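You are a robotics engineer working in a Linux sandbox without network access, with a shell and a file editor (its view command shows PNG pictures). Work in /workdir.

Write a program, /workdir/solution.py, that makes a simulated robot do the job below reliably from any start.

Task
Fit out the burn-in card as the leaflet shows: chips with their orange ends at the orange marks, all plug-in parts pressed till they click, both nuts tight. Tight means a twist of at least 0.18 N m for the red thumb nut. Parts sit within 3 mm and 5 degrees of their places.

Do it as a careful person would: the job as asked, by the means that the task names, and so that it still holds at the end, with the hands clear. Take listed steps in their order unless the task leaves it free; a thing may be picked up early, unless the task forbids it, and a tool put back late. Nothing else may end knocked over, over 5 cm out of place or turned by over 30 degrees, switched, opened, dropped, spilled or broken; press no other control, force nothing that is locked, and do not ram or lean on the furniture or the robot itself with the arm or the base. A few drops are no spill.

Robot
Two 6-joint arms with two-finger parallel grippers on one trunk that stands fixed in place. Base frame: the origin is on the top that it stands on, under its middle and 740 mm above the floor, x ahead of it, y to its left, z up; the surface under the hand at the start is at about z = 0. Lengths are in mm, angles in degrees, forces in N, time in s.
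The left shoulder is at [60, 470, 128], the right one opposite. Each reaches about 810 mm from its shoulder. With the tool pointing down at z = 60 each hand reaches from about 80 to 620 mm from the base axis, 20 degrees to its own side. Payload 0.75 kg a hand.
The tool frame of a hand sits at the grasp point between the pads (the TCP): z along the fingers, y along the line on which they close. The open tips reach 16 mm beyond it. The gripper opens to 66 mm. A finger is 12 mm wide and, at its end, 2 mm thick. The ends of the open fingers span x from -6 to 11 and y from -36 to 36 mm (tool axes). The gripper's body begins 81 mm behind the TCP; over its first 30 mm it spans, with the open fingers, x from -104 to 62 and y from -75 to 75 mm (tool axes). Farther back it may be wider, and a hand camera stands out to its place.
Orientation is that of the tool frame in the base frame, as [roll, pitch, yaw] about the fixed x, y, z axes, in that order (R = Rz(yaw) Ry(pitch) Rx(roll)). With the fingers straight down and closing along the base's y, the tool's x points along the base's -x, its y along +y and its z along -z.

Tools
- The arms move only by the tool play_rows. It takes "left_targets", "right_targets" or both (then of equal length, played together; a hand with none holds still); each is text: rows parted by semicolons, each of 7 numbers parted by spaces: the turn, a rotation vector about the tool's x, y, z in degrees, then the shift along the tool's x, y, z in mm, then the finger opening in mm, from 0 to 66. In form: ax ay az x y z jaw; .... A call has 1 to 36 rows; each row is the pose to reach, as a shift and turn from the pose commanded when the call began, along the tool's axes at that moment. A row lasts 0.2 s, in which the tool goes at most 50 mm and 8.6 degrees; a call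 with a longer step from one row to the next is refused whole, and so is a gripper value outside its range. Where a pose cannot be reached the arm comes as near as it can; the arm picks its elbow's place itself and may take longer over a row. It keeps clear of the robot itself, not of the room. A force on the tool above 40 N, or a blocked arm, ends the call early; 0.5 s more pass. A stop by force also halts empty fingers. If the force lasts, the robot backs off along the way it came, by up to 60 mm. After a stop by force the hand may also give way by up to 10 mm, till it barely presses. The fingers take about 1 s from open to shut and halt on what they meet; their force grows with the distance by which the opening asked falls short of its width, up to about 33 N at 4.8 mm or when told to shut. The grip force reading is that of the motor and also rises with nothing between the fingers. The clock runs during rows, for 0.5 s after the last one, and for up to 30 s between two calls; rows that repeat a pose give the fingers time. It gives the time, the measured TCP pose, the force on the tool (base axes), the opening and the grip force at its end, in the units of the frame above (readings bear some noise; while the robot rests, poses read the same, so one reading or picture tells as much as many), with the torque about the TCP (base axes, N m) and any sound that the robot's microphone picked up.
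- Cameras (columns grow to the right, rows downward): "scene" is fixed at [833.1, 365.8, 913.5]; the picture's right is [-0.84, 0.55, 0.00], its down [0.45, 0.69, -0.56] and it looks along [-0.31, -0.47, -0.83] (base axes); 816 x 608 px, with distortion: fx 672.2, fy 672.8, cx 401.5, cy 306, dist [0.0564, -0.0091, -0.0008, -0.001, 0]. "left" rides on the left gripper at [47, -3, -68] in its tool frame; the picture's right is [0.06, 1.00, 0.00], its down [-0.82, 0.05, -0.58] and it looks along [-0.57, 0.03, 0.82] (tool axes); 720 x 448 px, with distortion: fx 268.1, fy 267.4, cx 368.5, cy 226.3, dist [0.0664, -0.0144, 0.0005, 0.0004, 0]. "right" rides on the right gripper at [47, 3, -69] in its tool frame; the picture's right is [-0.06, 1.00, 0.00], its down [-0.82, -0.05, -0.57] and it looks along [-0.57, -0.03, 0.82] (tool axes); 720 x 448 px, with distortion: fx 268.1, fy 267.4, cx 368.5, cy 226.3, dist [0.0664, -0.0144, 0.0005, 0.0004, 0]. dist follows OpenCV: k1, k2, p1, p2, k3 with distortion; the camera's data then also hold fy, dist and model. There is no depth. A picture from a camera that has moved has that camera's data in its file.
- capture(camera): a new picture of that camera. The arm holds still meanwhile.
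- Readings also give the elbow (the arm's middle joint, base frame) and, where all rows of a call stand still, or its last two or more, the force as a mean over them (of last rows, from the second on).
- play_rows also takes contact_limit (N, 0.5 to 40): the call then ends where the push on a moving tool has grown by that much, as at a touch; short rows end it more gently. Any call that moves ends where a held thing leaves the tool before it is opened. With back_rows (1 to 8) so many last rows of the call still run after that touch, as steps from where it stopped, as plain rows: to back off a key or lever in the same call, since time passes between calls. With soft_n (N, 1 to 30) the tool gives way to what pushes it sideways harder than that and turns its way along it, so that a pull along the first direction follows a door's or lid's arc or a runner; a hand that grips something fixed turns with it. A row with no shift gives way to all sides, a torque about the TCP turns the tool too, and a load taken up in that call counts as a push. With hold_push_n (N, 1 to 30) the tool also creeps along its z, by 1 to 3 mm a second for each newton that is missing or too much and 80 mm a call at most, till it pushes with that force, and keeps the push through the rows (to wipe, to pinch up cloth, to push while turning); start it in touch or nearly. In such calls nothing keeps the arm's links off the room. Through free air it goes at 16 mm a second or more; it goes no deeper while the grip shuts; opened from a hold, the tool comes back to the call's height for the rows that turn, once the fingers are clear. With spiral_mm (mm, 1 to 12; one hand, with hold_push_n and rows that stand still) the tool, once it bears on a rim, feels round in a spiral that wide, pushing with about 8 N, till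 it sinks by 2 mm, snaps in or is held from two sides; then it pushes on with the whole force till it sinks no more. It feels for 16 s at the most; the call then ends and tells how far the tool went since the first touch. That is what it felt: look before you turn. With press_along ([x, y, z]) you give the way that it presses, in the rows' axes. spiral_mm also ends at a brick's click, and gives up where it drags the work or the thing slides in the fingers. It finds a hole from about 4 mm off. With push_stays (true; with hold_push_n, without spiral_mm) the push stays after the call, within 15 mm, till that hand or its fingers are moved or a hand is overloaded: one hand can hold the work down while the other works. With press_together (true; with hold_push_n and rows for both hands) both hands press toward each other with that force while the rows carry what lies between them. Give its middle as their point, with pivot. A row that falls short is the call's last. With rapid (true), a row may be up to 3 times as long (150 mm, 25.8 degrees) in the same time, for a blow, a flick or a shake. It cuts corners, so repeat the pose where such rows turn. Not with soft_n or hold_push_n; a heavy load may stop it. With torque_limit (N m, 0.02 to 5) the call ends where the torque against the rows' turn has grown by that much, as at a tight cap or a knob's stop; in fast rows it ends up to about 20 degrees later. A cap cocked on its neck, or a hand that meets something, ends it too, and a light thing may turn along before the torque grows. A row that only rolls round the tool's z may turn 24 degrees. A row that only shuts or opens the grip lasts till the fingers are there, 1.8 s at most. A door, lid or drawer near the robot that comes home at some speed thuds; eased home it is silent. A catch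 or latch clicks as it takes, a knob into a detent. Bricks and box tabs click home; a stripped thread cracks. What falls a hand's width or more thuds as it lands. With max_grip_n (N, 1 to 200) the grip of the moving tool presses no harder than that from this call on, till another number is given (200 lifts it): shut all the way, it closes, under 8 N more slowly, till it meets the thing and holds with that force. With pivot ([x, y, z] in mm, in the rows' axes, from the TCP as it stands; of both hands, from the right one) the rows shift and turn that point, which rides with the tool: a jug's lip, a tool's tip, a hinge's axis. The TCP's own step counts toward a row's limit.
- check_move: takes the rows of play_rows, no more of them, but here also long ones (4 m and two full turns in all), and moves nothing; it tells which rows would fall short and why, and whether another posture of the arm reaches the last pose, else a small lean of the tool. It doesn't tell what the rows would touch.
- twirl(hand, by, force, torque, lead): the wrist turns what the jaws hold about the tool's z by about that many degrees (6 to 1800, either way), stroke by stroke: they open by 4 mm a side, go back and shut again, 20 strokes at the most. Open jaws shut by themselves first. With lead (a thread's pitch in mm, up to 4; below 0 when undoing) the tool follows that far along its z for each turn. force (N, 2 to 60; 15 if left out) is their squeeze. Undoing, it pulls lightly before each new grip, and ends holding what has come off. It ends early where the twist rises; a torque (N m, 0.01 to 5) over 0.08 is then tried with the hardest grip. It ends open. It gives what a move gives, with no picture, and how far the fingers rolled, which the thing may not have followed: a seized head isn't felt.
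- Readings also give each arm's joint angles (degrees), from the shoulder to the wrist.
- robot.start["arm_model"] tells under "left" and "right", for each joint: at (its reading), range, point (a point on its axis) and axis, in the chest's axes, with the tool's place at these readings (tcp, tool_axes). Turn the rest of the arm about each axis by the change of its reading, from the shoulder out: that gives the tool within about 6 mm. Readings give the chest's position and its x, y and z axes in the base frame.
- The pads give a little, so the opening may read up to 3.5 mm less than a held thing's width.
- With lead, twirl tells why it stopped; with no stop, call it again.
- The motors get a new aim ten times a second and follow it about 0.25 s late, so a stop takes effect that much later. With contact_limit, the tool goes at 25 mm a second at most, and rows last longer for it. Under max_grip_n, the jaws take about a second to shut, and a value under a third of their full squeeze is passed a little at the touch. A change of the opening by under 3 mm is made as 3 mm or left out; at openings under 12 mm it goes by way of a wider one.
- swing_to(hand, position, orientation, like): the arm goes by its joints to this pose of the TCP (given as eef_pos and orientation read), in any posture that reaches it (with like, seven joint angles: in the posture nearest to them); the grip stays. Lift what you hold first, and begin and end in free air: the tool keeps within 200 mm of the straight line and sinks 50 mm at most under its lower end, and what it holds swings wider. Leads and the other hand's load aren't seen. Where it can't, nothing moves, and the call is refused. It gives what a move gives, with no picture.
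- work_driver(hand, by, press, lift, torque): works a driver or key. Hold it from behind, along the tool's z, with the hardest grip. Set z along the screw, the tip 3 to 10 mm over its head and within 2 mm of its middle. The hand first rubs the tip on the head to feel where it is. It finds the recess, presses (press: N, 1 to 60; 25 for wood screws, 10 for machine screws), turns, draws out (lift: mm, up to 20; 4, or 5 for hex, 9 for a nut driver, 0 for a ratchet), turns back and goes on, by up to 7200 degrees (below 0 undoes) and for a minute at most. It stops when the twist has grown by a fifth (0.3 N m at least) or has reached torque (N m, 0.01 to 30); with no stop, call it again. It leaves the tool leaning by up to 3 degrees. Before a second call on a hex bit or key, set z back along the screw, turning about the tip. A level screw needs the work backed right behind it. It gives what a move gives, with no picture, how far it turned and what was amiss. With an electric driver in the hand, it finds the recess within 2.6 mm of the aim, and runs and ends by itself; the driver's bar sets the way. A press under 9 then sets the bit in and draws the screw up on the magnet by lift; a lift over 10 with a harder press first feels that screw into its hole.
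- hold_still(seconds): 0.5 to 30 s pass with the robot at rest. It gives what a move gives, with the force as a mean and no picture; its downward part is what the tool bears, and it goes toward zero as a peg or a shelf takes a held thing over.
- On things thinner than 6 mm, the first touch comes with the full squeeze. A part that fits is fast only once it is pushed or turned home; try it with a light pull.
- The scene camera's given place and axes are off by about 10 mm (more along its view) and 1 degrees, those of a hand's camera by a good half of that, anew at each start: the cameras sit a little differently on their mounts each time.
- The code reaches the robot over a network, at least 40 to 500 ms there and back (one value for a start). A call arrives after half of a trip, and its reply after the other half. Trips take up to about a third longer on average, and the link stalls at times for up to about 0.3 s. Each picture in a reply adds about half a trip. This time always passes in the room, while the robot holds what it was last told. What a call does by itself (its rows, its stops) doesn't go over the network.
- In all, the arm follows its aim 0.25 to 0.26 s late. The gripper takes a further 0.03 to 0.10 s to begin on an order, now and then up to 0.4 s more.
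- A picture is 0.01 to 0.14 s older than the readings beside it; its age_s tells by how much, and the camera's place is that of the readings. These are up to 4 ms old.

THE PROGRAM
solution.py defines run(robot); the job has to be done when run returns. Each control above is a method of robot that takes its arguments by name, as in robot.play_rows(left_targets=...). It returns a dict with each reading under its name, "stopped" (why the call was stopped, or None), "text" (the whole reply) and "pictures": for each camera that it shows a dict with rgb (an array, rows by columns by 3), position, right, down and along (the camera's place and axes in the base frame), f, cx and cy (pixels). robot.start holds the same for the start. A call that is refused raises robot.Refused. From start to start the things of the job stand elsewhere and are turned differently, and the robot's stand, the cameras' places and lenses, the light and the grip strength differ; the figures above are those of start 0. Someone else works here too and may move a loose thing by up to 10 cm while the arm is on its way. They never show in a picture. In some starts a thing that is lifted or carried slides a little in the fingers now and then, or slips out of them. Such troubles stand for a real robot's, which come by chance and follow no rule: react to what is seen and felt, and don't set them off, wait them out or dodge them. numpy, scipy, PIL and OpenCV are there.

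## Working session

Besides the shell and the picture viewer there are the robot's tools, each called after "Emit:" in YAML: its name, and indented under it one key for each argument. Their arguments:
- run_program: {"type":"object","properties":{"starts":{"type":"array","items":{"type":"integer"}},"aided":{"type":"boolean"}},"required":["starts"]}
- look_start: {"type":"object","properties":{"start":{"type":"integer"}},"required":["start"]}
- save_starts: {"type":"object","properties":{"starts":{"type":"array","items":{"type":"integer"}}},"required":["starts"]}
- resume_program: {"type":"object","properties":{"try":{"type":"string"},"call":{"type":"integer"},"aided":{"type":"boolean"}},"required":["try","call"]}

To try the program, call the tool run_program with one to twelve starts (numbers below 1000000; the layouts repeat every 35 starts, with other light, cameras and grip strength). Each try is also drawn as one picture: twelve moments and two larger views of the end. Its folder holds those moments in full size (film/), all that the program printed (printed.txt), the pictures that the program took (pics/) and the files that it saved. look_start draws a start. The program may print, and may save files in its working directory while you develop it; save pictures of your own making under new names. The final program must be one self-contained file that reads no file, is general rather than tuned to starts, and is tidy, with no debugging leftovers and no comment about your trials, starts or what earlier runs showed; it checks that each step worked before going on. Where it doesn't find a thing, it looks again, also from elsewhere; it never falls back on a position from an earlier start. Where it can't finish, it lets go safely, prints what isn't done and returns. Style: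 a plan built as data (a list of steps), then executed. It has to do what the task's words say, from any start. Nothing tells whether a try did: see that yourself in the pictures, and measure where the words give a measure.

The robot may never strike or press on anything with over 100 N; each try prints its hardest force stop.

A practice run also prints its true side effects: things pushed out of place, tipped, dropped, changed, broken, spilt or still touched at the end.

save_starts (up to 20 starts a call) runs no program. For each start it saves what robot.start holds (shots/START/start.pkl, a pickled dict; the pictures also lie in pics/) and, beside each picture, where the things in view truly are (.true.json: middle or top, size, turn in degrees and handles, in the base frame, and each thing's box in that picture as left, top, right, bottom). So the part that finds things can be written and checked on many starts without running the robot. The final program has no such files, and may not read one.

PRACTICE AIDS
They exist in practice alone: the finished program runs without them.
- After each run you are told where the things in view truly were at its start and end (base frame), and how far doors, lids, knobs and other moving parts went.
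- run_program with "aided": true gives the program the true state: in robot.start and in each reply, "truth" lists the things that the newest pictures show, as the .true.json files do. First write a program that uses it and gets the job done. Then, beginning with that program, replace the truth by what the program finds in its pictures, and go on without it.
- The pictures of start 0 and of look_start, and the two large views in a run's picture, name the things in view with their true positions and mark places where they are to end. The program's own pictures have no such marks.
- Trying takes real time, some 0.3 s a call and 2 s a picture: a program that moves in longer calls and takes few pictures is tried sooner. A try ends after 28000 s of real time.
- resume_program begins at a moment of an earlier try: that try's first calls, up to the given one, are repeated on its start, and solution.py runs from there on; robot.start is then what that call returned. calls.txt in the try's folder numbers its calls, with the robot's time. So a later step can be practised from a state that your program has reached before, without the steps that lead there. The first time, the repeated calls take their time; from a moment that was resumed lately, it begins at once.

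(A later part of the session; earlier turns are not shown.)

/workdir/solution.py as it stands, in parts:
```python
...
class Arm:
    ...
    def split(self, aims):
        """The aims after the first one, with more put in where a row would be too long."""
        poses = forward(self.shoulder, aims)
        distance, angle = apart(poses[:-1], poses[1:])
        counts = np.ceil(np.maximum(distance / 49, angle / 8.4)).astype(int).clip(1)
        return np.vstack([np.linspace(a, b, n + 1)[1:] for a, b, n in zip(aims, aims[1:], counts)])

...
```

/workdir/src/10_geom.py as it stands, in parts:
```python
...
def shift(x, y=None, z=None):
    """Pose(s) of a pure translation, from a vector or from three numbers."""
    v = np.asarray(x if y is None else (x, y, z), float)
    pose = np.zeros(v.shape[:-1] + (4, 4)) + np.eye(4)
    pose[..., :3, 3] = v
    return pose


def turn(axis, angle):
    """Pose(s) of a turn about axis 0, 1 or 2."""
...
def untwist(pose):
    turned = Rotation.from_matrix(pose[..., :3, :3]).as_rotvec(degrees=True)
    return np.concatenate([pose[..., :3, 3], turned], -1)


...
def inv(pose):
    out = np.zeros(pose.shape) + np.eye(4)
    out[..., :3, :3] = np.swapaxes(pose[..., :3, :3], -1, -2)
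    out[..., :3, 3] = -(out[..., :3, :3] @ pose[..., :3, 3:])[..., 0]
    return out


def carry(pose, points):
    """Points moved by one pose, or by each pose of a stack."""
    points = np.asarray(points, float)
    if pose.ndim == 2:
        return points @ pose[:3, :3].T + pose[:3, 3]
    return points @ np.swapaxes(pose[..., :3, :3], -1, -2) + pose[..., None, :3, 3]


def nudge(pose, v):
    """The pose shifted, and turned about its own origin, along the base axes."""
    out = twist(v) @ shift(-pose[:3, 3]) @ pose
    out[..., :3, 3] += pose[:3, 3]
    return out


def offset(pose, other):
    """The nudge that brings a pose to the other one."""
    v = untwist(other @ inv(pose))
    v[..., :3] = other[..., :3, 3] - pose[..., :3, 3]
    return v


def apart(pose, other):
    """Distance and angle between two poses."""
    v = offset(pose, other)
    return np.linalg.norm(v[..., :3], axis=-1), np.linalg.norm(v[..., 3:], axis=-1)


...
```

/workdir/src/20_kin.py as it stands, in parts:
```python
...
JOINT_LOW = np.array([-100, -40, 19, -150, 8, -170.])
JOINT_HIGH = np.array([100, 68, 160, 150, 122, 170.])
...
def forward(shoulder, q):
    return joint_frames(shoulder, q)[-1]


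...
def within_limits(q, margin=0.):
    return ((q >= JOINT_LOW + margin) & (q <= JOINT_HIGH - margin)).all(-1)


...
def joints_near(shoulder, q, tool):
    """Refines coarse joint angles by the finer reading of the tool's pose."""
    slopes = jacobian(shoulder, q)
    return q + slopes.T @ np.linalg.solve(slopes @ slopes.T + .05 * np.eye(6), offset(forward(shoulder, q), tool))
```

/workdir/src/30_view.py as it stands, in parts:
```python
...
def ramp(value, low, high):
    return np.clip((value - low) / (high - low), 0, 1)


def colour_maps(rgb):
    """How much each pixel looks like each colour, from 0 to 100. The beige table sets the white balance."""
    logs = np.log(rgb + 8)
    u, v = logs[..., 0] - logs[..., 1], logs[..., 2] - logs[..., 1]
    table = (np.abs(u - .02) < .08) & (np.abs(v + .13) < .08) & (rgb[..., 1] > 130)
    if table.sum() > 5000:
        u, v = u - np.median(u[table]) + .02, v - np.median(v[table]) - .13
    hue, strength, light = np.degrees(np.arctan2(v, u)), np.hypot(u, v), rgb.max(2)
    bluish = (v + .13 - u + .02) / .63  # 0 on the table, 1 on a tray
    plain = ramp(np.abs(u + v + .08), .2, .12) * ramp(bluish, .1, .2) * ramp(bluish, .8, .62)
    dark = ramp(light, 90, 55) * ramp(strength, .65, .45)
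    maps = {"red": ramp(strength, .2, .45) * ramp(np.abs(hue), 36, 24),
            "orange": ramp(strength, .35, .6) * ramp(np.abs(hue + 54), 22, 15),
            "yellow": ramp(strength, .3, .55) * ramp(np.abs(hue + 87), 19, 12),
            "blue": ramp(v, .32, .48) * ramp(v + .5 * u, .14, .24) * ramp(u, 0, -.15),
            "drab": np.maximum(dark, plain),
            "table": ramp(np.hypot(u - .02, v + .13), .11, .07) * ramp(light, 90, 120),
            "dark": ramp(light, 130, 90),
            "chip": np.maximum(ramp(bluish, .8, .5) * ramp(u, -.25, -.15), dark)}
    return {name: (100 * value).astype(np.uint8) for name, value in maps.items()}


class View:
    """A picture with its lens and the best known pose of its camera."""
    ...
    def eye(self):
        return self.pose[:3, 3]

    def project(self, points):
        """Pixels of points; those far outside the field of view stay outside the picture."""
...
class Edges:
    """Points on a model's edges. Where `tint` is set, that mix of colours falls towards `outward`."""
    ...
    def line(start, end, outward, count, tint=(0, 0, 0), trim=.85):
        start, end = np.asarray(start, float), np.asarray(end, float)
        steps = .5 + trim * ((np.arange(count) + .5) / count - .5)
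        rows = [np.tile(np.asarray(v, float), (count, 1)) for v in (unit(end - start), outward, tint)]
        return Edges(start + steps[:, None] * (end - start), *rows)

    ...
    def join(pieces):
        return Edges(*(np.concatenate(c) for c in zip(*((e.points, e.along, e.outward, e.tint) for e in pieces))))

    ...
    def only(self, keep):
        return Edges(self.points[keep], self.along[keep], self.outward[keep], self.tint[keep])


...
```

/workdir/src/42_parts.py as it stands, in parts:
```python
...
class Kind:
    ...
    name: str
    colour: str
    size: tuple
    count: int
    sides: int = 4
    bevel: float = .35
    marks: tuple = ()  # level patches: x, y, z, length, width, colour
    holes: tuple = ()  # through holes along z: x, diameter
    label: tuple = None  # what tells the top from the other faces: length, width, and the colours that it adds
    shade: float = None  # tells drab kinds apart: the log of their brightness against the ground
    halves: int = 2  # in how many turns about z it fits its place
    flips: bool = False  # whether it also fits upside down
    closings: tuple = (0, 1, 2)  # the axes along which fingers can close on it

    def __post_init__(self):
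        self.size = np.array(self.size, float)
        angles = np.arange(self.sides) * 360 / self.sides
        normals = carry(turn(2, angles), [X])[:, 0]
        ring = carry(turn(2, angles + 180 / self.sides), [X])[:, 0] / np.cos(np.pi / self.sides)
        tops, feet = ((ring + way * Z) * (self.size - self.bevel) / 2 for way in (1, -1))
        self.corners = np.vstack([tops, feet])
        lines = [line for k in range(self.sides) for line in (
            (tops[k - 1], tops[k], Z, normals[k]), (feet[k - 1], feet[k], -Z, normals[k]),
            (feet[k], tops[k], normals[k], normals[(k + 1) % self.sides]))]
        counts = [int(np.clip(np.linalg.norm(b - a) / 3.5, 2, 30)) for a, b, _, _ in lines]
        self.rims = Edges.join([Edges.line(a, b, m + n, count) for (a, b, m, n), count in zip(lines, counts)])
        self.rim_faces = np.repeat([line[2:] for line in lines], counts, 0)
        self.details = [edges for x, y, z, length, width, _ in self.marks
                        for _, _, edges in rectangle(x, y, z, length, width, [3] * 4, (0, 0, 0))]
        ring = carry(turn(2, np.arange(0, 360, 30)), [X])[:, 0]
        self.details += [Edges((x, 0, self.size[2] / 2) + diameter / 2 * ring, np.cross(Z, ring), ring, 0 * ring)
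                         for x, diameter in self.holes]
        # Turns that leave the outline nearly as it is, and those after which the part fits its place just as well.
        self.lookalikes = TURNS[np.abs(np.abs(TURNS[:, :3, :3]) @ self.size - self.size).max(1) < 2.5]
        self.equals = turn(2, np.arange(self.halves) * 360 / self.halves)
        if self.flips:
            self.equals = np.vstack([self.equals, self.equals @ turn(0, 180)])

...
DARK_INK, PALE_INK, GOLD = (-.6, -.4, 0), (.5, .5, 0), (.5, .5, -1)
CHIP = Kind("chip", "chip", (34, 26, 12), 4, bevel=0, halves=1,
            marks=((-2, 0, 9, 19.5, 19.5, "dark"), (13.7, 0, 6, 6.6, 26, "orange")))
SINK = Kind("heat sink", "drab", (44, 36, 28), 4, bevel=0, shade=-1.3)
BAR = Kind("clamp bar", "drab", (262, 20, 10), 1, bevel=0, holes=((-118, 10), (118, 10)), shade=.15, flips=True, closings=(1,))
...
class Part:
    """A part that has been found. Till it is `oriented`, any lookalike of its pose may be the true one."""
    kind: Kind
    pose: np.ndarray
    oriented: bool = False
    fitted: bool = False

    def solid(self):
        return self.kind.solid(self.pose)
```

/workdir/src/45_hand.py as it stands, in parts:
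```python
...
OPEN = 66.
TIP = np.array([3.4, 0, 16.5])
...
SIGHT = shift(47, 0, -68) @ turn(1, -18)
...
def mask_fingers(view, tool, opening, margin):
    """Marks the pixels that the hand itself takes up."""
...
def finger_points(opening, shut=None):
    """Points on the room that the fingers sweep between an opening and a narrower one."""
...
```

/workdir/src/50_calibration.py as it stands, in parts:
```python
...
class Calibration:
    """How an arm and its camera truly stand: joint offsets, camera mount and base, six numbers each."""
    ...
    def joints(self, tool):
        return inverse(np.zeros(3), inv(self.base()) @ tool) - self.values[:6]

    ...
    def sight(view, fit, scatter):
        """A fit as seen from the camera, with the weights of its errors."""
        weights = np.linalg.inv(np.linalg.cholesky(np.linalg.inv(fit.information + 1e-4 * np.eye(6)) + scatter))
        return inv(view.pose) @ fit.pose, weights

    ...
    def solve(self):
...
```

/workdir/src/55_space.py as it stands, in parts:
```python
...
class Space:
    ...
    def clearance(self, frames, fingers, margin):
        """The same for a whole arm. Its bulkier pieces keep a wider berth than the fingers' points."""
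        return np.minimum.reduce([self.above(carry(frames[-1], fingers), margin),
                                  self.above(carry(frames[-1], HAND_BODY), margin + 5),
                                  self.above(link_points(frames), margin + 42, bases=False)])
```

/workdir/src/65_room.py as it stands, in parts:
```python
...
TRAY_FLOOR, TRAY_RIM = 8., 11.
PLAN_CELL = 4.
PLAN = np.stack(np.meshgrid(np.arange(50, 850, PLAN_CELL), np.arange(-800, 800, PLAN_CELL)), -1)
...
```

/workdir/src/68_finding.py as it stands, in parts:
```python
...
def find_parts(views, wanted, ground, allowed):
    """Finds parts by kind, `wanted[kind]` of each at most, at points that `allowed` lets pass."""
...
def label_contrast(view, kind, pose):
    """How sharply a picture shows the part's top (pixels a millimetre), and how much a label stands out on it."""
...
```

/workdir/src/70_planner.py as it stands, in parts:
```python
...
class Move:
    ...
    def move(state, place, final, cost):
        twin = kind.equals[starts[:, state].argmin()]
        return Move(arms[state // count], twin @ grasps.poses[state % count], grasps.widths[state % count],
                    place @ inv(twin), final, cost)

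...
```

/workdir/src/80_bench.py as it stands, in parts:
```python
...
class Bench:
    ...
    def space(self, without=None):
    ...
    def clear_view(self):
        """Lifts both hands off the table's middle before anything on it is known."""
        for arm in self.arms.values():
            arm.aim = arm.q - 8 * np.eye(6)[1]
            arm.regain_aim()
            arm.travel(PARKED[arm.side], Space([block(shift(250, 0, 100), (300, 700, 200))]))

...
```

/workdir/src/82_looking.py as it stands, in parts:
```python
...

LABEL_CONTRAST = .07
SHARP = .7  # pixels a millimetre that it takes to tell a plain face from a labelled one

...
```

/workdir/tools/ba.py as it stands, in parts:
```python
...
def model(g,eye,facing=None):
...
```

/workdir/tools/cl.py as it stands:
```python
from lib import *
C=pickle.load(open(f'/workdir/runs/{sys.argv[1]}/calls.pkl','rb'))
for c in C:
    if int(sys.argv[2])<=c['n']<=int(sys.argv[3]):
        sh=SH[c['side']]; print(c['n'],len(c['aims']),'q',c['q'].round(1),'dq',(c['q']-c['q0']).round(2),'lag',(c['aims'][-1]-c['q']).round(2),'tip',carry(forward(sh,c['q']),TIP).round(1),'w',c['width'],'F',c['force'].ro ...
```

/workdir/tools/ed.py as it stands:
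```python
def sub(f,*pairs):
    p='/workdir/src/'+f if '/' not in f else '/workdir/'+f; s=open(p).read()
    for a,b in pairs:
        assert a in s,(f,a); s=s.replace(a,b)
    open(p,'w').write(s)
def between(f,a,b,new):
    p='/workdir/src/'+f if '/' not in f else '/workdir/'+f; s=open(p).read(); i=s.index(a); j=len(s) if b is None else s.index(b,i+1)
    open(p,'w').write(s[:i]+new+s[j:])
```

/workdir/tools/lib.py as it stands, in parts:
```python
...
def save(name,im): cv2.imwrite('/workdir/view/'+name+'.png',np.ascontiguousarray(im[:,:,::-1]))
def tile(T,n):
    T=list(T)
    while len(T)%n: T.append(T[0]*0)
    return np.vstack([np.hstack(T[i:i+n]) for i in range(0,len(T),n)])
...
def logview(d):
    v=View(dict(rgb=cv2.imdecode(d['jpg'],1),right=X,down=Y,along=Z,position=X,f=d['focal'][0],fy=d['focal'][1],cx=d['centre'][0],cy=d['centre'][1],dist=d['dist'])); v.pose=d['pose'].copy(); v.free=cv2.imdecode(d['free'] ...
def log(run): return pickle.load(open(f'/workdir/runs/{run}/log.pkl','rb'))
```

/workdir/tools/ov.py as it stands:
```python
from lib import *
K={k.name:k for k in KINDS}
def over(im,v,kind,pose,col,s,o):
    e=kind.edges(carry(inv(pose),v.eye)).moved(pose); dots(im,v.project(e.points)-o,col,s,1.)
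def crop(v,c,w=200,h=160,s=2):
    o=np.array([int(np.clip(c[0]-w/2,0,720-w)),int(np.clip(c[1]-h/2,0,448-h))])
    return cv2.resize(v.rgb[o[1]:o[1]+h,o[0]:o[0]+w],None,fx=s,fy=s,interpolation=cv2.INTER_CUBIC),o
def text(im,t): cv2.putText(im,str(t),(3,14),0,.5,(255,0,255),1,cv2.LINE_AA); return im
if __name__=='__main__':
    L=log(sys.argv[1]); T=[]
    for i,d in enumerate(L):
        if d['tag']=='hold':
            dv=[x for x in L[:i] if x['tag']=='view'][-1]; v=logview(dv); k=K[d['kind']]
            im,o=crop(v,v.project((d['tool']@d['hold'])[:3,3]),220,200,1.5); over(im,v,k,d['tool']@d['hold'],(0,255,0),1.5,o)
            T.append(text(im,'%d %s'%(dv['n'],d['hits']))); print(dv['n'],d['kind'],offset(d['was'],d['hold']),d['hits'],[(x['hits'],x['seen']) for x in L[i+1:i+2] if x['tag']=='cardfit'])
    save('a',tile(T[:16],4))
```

View /workdir/view/a.png

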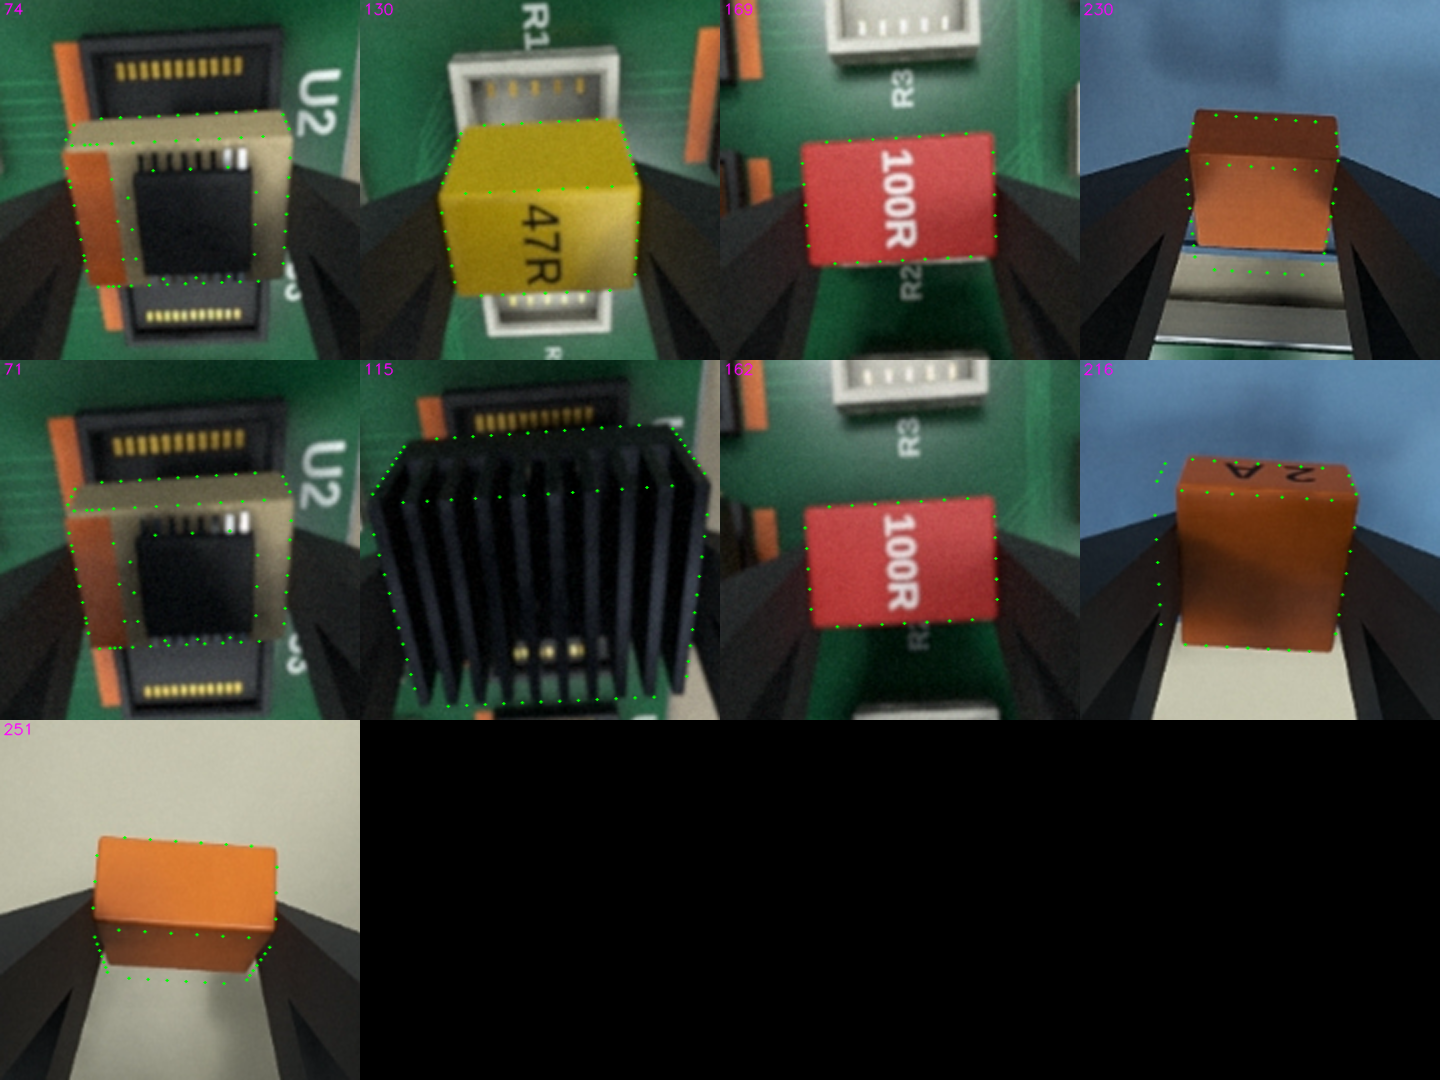

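```bash
cd /workdir; grep -h "leant" -r runs/*/printed.txt | head -3; grep -h "STOP" -r runs/*/printed.txt | cut -c1-200 | head; python - <<'E'
import pickle
d=pickle.load(open('shots/0/start.pkl','rb')); print(d['text'][:1200]); print(list(d))
E
sed -n 1,12p runs/010_start0/calls.txt | cut -c1-200; cd tools; python cl.py 010_start0 148 156
```

```text
NEWKEYS 62 play_rows {'the right upper arm leant on something, up to 7 N': ''}
TEXT 62 ['the right upper arm leant on something, up to 7 N']
NEWKEYS 64 play_rows {'the right upper arm leant on something, up to 21 N': ''}
STOP 197 play_rows stopped in row 4 (right hand): the force on the tool passed its limit at 42 N (the readings are from after the stop); the commanded pose is now the measured one
time: 0.0
left_eef_pos: [288.0, 4.6, 217.2]
left_orientation: [179.1, -0.5, 179.7]
left_ft_force: [0.1, 1.6, -0.4]
left_wrist_torque: [-0.01, -0.01, -0.03]
left_grip_width: 65.9
left_grasp_force: 0.0
left_joint angles: [63.9, 39.7, 0.0, 31.6, 0.1, 109.7, 63.6]
left_elbow: [164.8, 256.9, 320.9]
right_eef_pos: [365.6, -359.5, 247.2]
right_orientation: [-179.7, -0.7, 180.0]
right_ft_force: [-0.4, -0.3, -0.1]
right_wrist_torque: [0.0, 0.02, 0.0]
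right_grip_width: 65.9
right_grasp_force: 0.1
right_joint angles: [19.9, -6.0, 0.0, 93.2, 0.0, 93.6, 19.8]
right_elbow: [85.9, -460.0, 432.9]
chest position: [0.0, -0.0, 127.9]
chest axes: [[1.0, -0.0002, 0.0], [0.0002, 1.0, 0.0], [0.0, 0.0, 1.0]]
['stopped', 'text', 'time', 'left_eef_pos', 'left_orientation', 'left_ft_force', 'left_wrist_torque', 'left_grip_width', 'left_grasp_force', 'left_joint angles', 'left_elbow', 'right_eef_pos', 'right_orientation', 'right_ft_force', 'right_wrist_torque', 'right_grip_width', 'right_grasp_force', 'right_joint angles', 'right_elbow', 'chest position', 'chest axes', 'pictures', 'arm_model']
1 1.0 s swing_to
2 5.0 s play_rows
3 6.2 s swing_to
4 8.4 s play_rows
5 8.7 s capture
6 14.2 s play_rows
7 14.4 s capture
8 17.5 s play_rows
9 17.8 s capture
10 20.2 s play_rows
11 20.6 s capture
12 28.8 s play_rows
148 5 q [ 28.1  29.2  81.    0.5  69.8 -63.4] dq [ 0.18  0.11  0.59 -0.15 -0.88 -0.22] lag [ 0.03  0.44  0.27 -0.   -0.76 -0.21] tip [ 482.4 -245.9   41.1] w 26.7 F [-5. -3. 15.] []
149 4 q [ 28.   29.2  81.1   0.7  69.8 -63.5] dq [-0.11 -0.01  0.01  0.24 -0.   -0.19] lag [-0.14  0.25 -0.12  0.12  0.32 -0.02] tip [ 482.4 -245.9   41.1] w 26.7 F [-0.  0. 10.] []
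150 4 q [ 28.   29.2  81.    0.9  69.8 -63.6] dq [-0.05  0.03 -0.03  0.14  0.04 -0.1 ] lag [-0.08  0.53  0.13 -0.01  0.26  0.08] tip [ 482.4 -245.9   41. ] w 26.7 F [ 3.  3. 13.] []
151 4 q [ 28.   29.4  80.8   0.9  70.1 -63.7] dq [ 0.02  0.23 -0.26 -0.    0.26 -0.08] lag [-0.1   0.72  0.67  0.   -0.03  0.16] tip [ 482.4 -245.7   40.3] w 26.7 F [-7. -3. 14.] []
152 4 q [ 28.   29.5  80.8   0.9  70.  -63.5] dq [ 0.01  0.03  0.03  0.01 -0.07  0.2 ] lag [-0.11  1.26  1.05  0.01 -0.08 -0.04] tip [ 482.4 -245.6   39.9] w 26.7 F [-3. -2. 20.] []
153 4 q [ 28.   29.5  80.8   0.9  69.9 -63.5] dq [-0.    0.06  0.03 -0.   -0.1   0.  ] lag [-0.1   1.74  1.41  0.03 -0.07 -0.04] tip [ 482.5 -245.6   39.2] w 26.7 F [ 6.  4. 27.] []
154 4 q [ 27.9  29.8  81.1   0.9  69.5 -63.6] dq [-0.03  0.26  0.23  0.05 -0.4  -0.06] lag [-0.07  2.04  1.59 -0.01  0.2   0.02] tip [ 482.4 -245.8   35.9] w 26.7 F [-1.  0. 26.] ['heard: snap']
156 3 q [ 27.9  29.8  81.    0.9  69.6 -63.6] dq [ 0.08  0.06 -0.18 -0.02  0.26  0.08] lag [-0.09 -1.32 -0.13  0.03 -0.24 -0.03] tip [ 482.4 -245.8   36.2] w 26.7 F [ 4.  2. -1.] []
```

```bash
cd /workdir; cat > src/60_arm.py <<'E'


# ---------------------------------------------------------------- moving an arm

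SHOULDER = np.eye(6)[1]
CRUISE = 40.  # no hand travels lower than this, in case something has been moved into its way


class Mishap(Exception):
    """Something went wrong that a fresh look and another try may put right."""


def read_pose(reply, side):
    pose = shift(reply[f"{side}_eef_pos"])
    pose[:3, :3] = Rotation.from_euler("xyz", reply[f"{side}_orientation"], degrees=True).as_matrix()
    return pose


class Arm:
    """One arm. `q` is what its joints read and `aim` what they were last told; friction keeps the two apart."""
    STIFFNESS = np.array([43, 265, 227, 10.4, 37, 10.4])  # N m per radian
    LAGS = np.array([[-.17, -.2, -.85, -.17, -.2, -.17], [.17, -.3, .05, .17, .2, .17]])  # falling, rising
    RELUCTANCE = np.array([1.5, .05, 30, .05, .05, .05])  # to use a joint for fine moves

    def __init__(self, robot, side):
        self.robot, self.side = robot, side
        self.signs = np.array([-1, 1, 1, -1, 1, -1] if side == "left" else [1] * 6)
        self.shoulder = np.add(robot.start["chest position"], robot.start["arm_model"][side]["point"][1])
        mount = inv(read_pose(robot.start, side)) @ View(robot.start["pictures"][side]).pose
        self.model = Calibration(self.shoulder, mount)
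        self.lags, self.jaw, self.heard = self.LAGS.copy(), OPEN, ""
        self.part = self.held_width = None
        self.grasped = self.hold = None  # the part's pose in the tool's frame: as it was taken, and as it was last seen
        self.read(robot.start)
        self.lose_aim()

    @property
    def tool(self):
        return self.model.tool(self.q)

    def read(self, reply):
        coarse = np.delete(reply[f"{self.side}_joint angles"], 2) * self.signs
        self.q = joints_near(self.shoulder, coarse, read_pose(reply, self.side))
        self.width = reply[f"{self.side}_grip_width"]
        self.force = np.array(reply[f"{self.side}_ft_force"])
        self.stopped, self.text = reply["stopped"], reply["text"]
        self.heard += f" {reply['heard']}" if reply.get("heard") else ""

    def lag(self, q, rising):
        """How far the aim has to lead each joint. Raising the arm takes the more, the farther it reaches out."""
        load = np.sin(np.radians(np.cumsum(q[[1, 2, 4]]) + (11, 0, 0))) @ (.56, .3, .1)
        return np.where(rising, self.lags[1], self.lags[0] - 2.6 * max(load, .1) * SHOULDER)

    def learn_lag(self, steps):
        """Adapts to the lag that is left after a move through free air."""
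        surprise = (self.aim - self.q - self.lag(self.q, steps > 0)).clip(-.5, .5) * (np.abs(steps) > .02)
        self.lags[(steps > 0).astype(int), range(6)] += .4 * surprise
        self.lags = self.lags.clip(self.LAGS - 1, self.LAGS + 1)

    def slack(self):
        """The aim at which the arm stays where it is and pushes on nothing."""
        return self.q + (self.lag(self.q, True) + self.lag(self.q, False)) / 2

    def lose_aim(self):
        self.aim, self.aim_known = self.slack(), False

    def regain_aim(self):
        """Rows count from the aim, so after a stop it is set outright. For free air only."""
        if not self.aim_known:
            aim = np.clip(self.aim, JOINT_LOW, JOINT_HIGH)
            pose = forward(self.shoulder, aim)
            self.read(self.robot.swing_to(
                hand=self.side, position=pose[:3, 3].tolist(), like=np.insert(aim * self.signs, 2, 0).tolist(),
                orientation=Rotation.from_matrix(pose[:3, :3]).as_euler("xyz", degrees=True).tolist()))
            self.aim, self.aim_known = aim, not self.stopped

    def play(self, aims, jaw=None, rest=0):
        """Plays a row for each aim, with more put in where one would be too long, and rests for some rows."""
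        self.jaw = self.jaw if jaw is None else float(np.clip(jaw, 0, OPEN))
        aims = np.vstack([self.aim, aims, *[aims[-1]] * rest])
        poses = forward(self.shoulder, aims)
        distance, angle = apart(poses[:-1], poses[1:])
        counts = np.ceil(np.maximum(distance / 49, angle / 8.4)).astype(int).clip(1)
        aims = np.vstack([np.linspace(a, b, n + 1)[1:] for a, b, n in zip(aims, aims[1:], counts)])
        for chunk in np.split(aims, range(36, len(aims), 36)):
            moves = untwist(inv(forward(self.shoulder, self.aim)) @ forward(self.shoulder, chunk))
            rows = ";".join(" ".join(f"{v:.3f}" for v in (*move[3:], *move[:3], self.jaw)) for move in moves)
            self.read(self.robot.play_rows(**{f"{self.side}_targets": rows}))
            self.aim = chunk[-1]
            if self.stopped:
                self.lose_aim()
                raise Mishap(f"the {self.side} arm was stopped: {self.stopped}")

    def ease(self, aim, rows=2, rest=2):
        self.play(np.linspace(self.aim, aim, rows + 1)[1:], rest=rest)

    def grip(self, jaw):
        self.play([self.aim], jaw)

    def paced(self, path, speed):
        """Rows along a path of joint angles, `speed` mm a row at most, starting and ending gently."""
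        distance, angle = apart(forward(self.shoulder, path[:-1]), forward(self.shoulder, path[1:]))
        effort = np.maximum.reduce([distance / speed, angle / min(8, speed / 2), np.abs(np.diff(path, axis=0)).max(1) / 10])
        done = np.concatenate([[0], np.cumsum(effort)])
        count = int(np.ceil(done[-1] + 1))
        pace = np.minimum(1, (np.minimum(np.arange(count), np.arange(count)[::-1]) + 1) / 2)
        marks = np.cumsum(pace) / pace.sum() * done[-1]
        return np.column_stack([np.interp(marks, done, column) for column in path.T])

    def follow(self, path, speed=45., jaw=None, free=True):
        """Takes the joints along a path, each aim leading by the lag that friction causes."""
        rows = self.paced(np.vstack([self.q, path]), speed)
        steps, lag, aims = np.diff(np.vstack([self.q, rows]), axis=0), self.aim - self.q, []
        for row, step in zip(rows, steps):
            kept = lag.clip(self.lag(row, False) - .3, self.lag(row, True) + .3)
            lag = np.where(np.abs(step) < .02, kept, self.lag(row, step > 0))
            aims.append(row + lag)
        self.play(aims, jaw, rest=1)
        if np.abs(self.q - rows[-1]).max() > 4:
            self.lose_aim()
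            raise Mishap(f"the {self.side} arm did not get where it was sent")
        if free:
            self.learn_lag(steps[-1])

    def glide(self, tool, speed=12., jaw=None, free=True):
        """Moves the tool in a straight line."""
        start = self.tool
        path = self.model.joints(nudge(start, np.linspace(0, 1, 9)[1:, None] * offset(start, tool)))
        if not within_limits(path, -1.5).all():
            raise Mishap(f"the {self.side} arm cannot reach that far")
        self.follow(path, speed, jaw, free)

    def rise(self, height, speed=12.):
        """Lifts the tool: straight up where the arm can, else by the shoulder."""
        above = shift(0, 0, height) @ self.tool
        if within_limits(self.model.joints(above)):
            self.glide(above, speed)
        else:
            self.follow([self.q - height / self.slopes(TIP)[2, 1] * -SHOULDER], speed)

    def slopes(self, point):
        """The nudge of a point of the tool for one degree of each joint, as columns."""
        return offset(self.tool @ shift(point), self.model.tool(self.q + .01 * np.eye(6)) @ shift(point)).T / .01

    def step(self, steps, rows=2):
        """Moves some joints by small angles, and leaves the aims of the others as they are."""
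        goal = self.q + steps
        self.ease(np.where(steps == 0, self.aim, goal + self.lag(goal, steps > 0)), rows)

    def trim(self, tool, point, tolerance=.25, turning=.6):
        """Sets the wrist so that lowering the shoulder will bring a point of the tool to where that pose has it.

        Wrist and shoulder are the joints that make small moves best. `turning` counts a degree of heading in mm.
        """
        weights = np.array([1, 1, 1, .15, .15, turning])
        for _ in range(5):
            slopes = weights[:, None] * self.slopes(point)
            error = weights * offset(self.tool @ shift(point), tool @ shift(point))
            steps = np.linalg.solve(slopes.T @ slopes + np.diag(self.RELUCTANCE ** 2), slopes.T @ error)
            steps *= (np.abs(steps) * np.linalg.norm(slopes, axis=0) > tolerance) * (1 - SHOULDER)
            if not steps.any():
                break
            self.step(steps)
            self.learn_lag(steps)

    def lower(self, height, point):
        """Lowers a point of the tool to a height, by the shoulder alone. Gives how far it has stayed above it."""
        drop = carry(self.tool, point)[2] - height
        if drop > .4:
            self.step(drop / -self.slopes(point)[2, 1] * SHOULDER, int(np.ceil(drop / 2.5)))
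        return carry(self.tool, point)[2] - height

    def press(self, tool, force, point):
        """Pushes a point of the tool down with about that force, on the vertical through a pose."""
        q = self.model.joints(shift(0, 0, (carry(self.tool, point) - carry(tool, point))[2]) @ tool)
        slopes = self.slopes(point)
        torques = np.degrees(-force * slopes[2]) / 1000
        self.ease(q + self.lag(q, np.linalg.solve(slopes, -np.eye(6)[2]) > 0) + np.degrees(torques / self.STIFFNESS), 3)

    def relax(self):
        """Takes the push off the tool and leaves it where it is."""
        self.ease(self.slack(), 3, 0)

    def hand_points(self, jaw=None):
        if self.part:
            return np.vstack([finger_points(self.width), carry(self.hold, self.part.kind.rims.points)])
        jaw = self.width if jaw is None else jaw
        return finger_points(max(jaw, self.width), min(jaw, self.width))

    def travel(self, goal, space, jaw=None, margin=14):
        """Goes to joint angles, with the shoulder raised as far as it takes to pass over everything."""
        if not within_limits(goal, -1.5):
            raise Mishap(f"the {self.side} arm cannot reach that far")
        straight, lifts, points = np.linspace(self.q, goal, 41), np.arange(0, 80, 2.), self.hand_points(jaw)
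        raised = straight[:, None] - lifts[:, None] * SHOULDER
        frames = self.model.frames(raised)
        able = ((raised[..., 1] >= JOINT_LOW[1]) & (carry(frames[-1], points)[..., 2].min(-1) > CRUISE)) | (lifts == 0)
        able[1:-1, 0] &= carry(frames[-1][1:-1, 0], points)[..., 2].min(-1) > CRUISE
        for berth in (margin, 6, 2):
            free = able & (space.clearance(frames, points, berth) > 0)
            if free.any(1).all():
                break
        else:
            raise Mishap(f"there is no clear way for the {self.side} arm")
        needed = lifts[free.argmax(1)]
        apart_by = np.abs(np.arange(41)[:, None] - np.arange(41)).clip(1) - 1
        lift = (needed - apart_by * np.abs(goal - self.q).max() / 60).max(1).clip(0)
        lift = np.minimum(lift, np.where(free, lifts, 0).max(1))
        path = np.vstack([straight - lift[:, None] * SHOULDER, goal])
        if not self.aim_known:
            self.follow(np.linspace(self.q, path[0] - SHOULDER, 3), 20., free=False)
            self.regain_aim()
        self.follow(np.vstack([np.linspace(a, b, 4)[1:] for a, b in zip([self.q, *path], path)]), jaw=jaw)

    def capture(self):
        """A picture from the hand's camera, at the pose that the calibration gives it."""
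        view = View(self.robot.capture(camera=self.side)["pictures"][self.side])
        self.q = joints_near(self.shoulder, self.q, view.pose @ inv(self.model.given_mount))
        view.q, view.opening = self.q, self.width
        self.place_view(view)
        return view

    def place_view(self, view):
        tool = self.model.tool(view.q)
        view.pose, view.free = tool @ self.model.mount(), np.ones_like(view.free)
        mask_fingers(view, tool, view.opening, 4 if self.model.finger_sights else 25)

    def viewpoints(self, target, distance, slants, space, margin):
        """Joint angles from which the camera sees the target past the fingers, and its lines of sight."""
        slant, azimuth, roll = (v.ravel() for v in np.meshgrid(slants, np.arange(0, 360, 20), np.arange(0, 360, 30)))
        sights = shift(target) @ turn(2, azimuth) @ turn(1, 180 - slant) @ turn(2, roll)
        q = self.model.joints(sights @ shift(0, 0, -distance) @ inv(SIGHT))
        good = within_limits(q, 3) & (np.abs(q[:, 3]) < 80) & (q[:, 4] > 20)
        q, sights = q[good], sights[good]
        good = space.clearance(self.model.frames(q), self.hand_points(OPEN), margin) > 0
        return q[good], sights[good, :3, 2]
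E
cd tools; python - <<'E'
from ed import *
sub('60_arm.py',('self.q - height / self.slopes(TIP)[2, 1] * -SHOULDER','self.q + height / self.slopes(TIP)[2, 1] * SHOULDER'),
 ('''        able = ((raised[..., 1] >= JOINT_LOW[1]) & (carry(frames[-1], points)[..., 2].min(-1) > CRUISE)) | (lifts == 0)
        able[1:-1, 0] &= carry(frames[-1][1:-1, 0], points)[..., 2].min(-1) > CRUISE
''','''        able = ((raised[..., 1] >= JOINT_LOW[1]) | (lifts == 0)) & (carry(frames[-1], points)[..., 2].min(-1) > CRUISE)
'''))
sub('65_room.py',('PLAN_CELL','GRID_CELL'),('PLAN','GRID'))
sub('80_bench.py',('8 * np.eye(6)[1]','8 * SHOULDER'))
sub('42_parts.py',('(13.7, 0, 6, 6.6, 26, "orange")','(14, 0, 6, 6, 26, "orange")'),('(-2, 0, 9, 19.5, 19.5, "dark")','(-2, 0, 9, 19, 19, "dark")'))
sub('82_looking.py',('LABEL_CONTRAST = .07','LABEL_CONTRAST = .04'),('SHARP = .7 ','SHARP = .7 '))
E
cat lab2.py; cat bar.py; cat rec.py
```

```text
from ov import *
rows={}
def ev(v,k,p):
    tops=list({tuple(np.round(w[:3,2])):w for w in k.lookalikes}.values())
    best=max((fit_part([v],k,p@w,[4,4,3,2,2,4],(8,5,3,2)) for w in tops),key=lambda f:f.share)
    if best.share<.6: return
    for w in tops:
        s,c=label_contrast(v,k,best.pose@w)
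        if s>.45:
            x,y=np.meshgrid(np.linspace(-.5,.5,64)*k.size[0],np.linspace(-.5,.5,40)*k.size[1]); im=v.sample(v.project(carry(best.pose@w,np.dstack([x,y,0*x+k.size[2]/2])))).astype(np.uint8)
            im=np.vstack([im,np.full((14,64,3),255,np.uint8)]); cv2.putText(im,'%.1f %.0f'%(s,100*c),(1,52),0,.42,(0,0,0),1,cv2.LINE_AA); rows.setdefault(k.name,[]).append((c,im))
for run in sys.argv[1:]:
    L=log(run)
    if run.startswith('006'):
        for d in L[:14]+L[20:26]:
            v=logview(d)
            for p in find_parts([v],{k:k.count for k in KINDS if k.label},lambda p,k:[(np.eye(4),8.)],lambda p:np.linalg.norm(p-v.eye)<200): ev(v,p.kind,p.pose)
        continue
    for d in L:
        if d['tag']=='view' and d['who']=='look_at':
            v=logview(d)
            for n,p,f in d['parts']:
                if K[n].label and not f and np.linalg.norm(p[:3,3]-v.eye)<210 and v.shows(K[n].solid(p)).all(): ev(v,K[n],p)
T=[]
for n,r in rows.items():
    r.sort(key=lambda x:-x[0]); r=[x[1] for x in r][:44]; T+=r+[r[0]*0]*(-len(r)%22)
save('a',tile(T,22))
from lib import *
T=[]
for n in range(35):
    class R: start=shot(n)
    b=Bench(R); b.scene=lambda: View(R.start['pictures']['scene'])
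    try: b.take_bearings()
    except Mishap as m: print(n,m); continue
    v=b.scene(); v.pose=b.scene_pose; tr=truth(n); c=[t for t in tr if 'card' in t['name']][0]['centre']; W=shift(c[0],c[1],0)@inv(b.card)
    t0=time.time(); P=find_bar(b.unobstructed(v),b.trays); p=W@P; t=[t for t in tr if 'bar' in t['name']]
    pickle.dump((b.card,b.leaflet,b.trays,b.scene_pose),open(f'/tmp/room{n}.pkl','wb'))
    print(n,c[:2],p[:3,3].round(),round(heading(p[:3,0])%180),*((t[0]['centre'],t[0]['yaw'],(p[:3,3]-t[0]['centre']).round()) if t else ()),'%.2f'%agreement([v],BAR,P))
from det import *
for run in sys.argv[1:]:
    b,L,n=bench(run); V=[logview(d) for d in L if d['tag']=='survey']; b.table=find_table(logview(L[0]),b.card); t=time.time()
    recognise(b,V); tr=L[0]['truth']; c=tr[0]['centre']; W=shift(c[0],c[1],0)@inv(b.card)
    print(run,[k.name for k in b.missing()],time.time()-t,[(W@p.pose)[:3,3] for p in b.parts if p.kind is BAR],[t['centre'] for t in tr if 'bar' in t['name']])
```

```bash
cd /workdir/tools; python - <<'E'
from ed import *
sub('42_parts.py',
('''    label: tuple = None''','''    fins: int = 0  # plates across x, whose tips are all there is of the top
    label: tuple = None'''),
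('''        self.rims = Edges.join([Edges.line(a, b, m + n, count) for (a, b, m, n), count in zip(lines, counts)])
''','''        combs = [self.fins > 0 and m[2] > .5 and abs(n[1]) > .5 for _, _, m, n in lines]
        counts = np.where(combs, self.fins, counts)
        self.rims = Edges.join([Edges.line(a, b, m + n, count, trim=1.06 if comb else .85)
                                for (a, b, m, n), count, comb in zip(lines, counts, combs)])
'''),
('4, bevel=0, shade=-1.3)','4, bevel=0, fins=10, shade=-1.3)'),
('''    fitted: bool = False
''','''    site: str = None  # where on the card it has been fitted
'''))
sub('30_view.py',('''    dark = ramp(light, 90, 55) * ramp(strength, .65, .45)
''','''    dark = cv2.morphologyEx(ramp(light, 90, 55) * ramp(strength, .65, .45), cv2.MORPH_CLOSE, np.ones((5, 5)))
'''))
E
cat > lab3.py <<'E'
from ov import *
k=SINK; k.label=(36,26,PALE_INK); T=[]
for run in sys.argv[1:]:
    b=None
    for d in log(run):
        if d['tag'] in('view','survey') and not d.get('held'):
            v=logview(d)
            for p in find_parts([v],{SINK:4},lambda p,k:[(np.eye(4),8.)],lambda p:np.linalg.norm(p-v.eye)<220)[:1]:
                if p.pose[2,2]<0: p.pose=p.pose@turn(0,180)
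                s,c=label_contrast(v,k,p.pose)
                im,o=crop(v,v.project(p.pose[:3,3]),130,130,1.3); over(im,v,k,p.pose,(0,255,0),1.3,o); T.append(text(im,'%.1f %.2f %d'%(s,c,p.pose[2,2]*10)))
print(len(T)); save('a',tile(T[::max(1,len(T)//32)][:32],8))
E
time python lab3.py 010_start0 010_start19 009_start4 009_start9
```

```text
24
real	0m17.185s
user	0m15.682s
sys	0m1.053s
```

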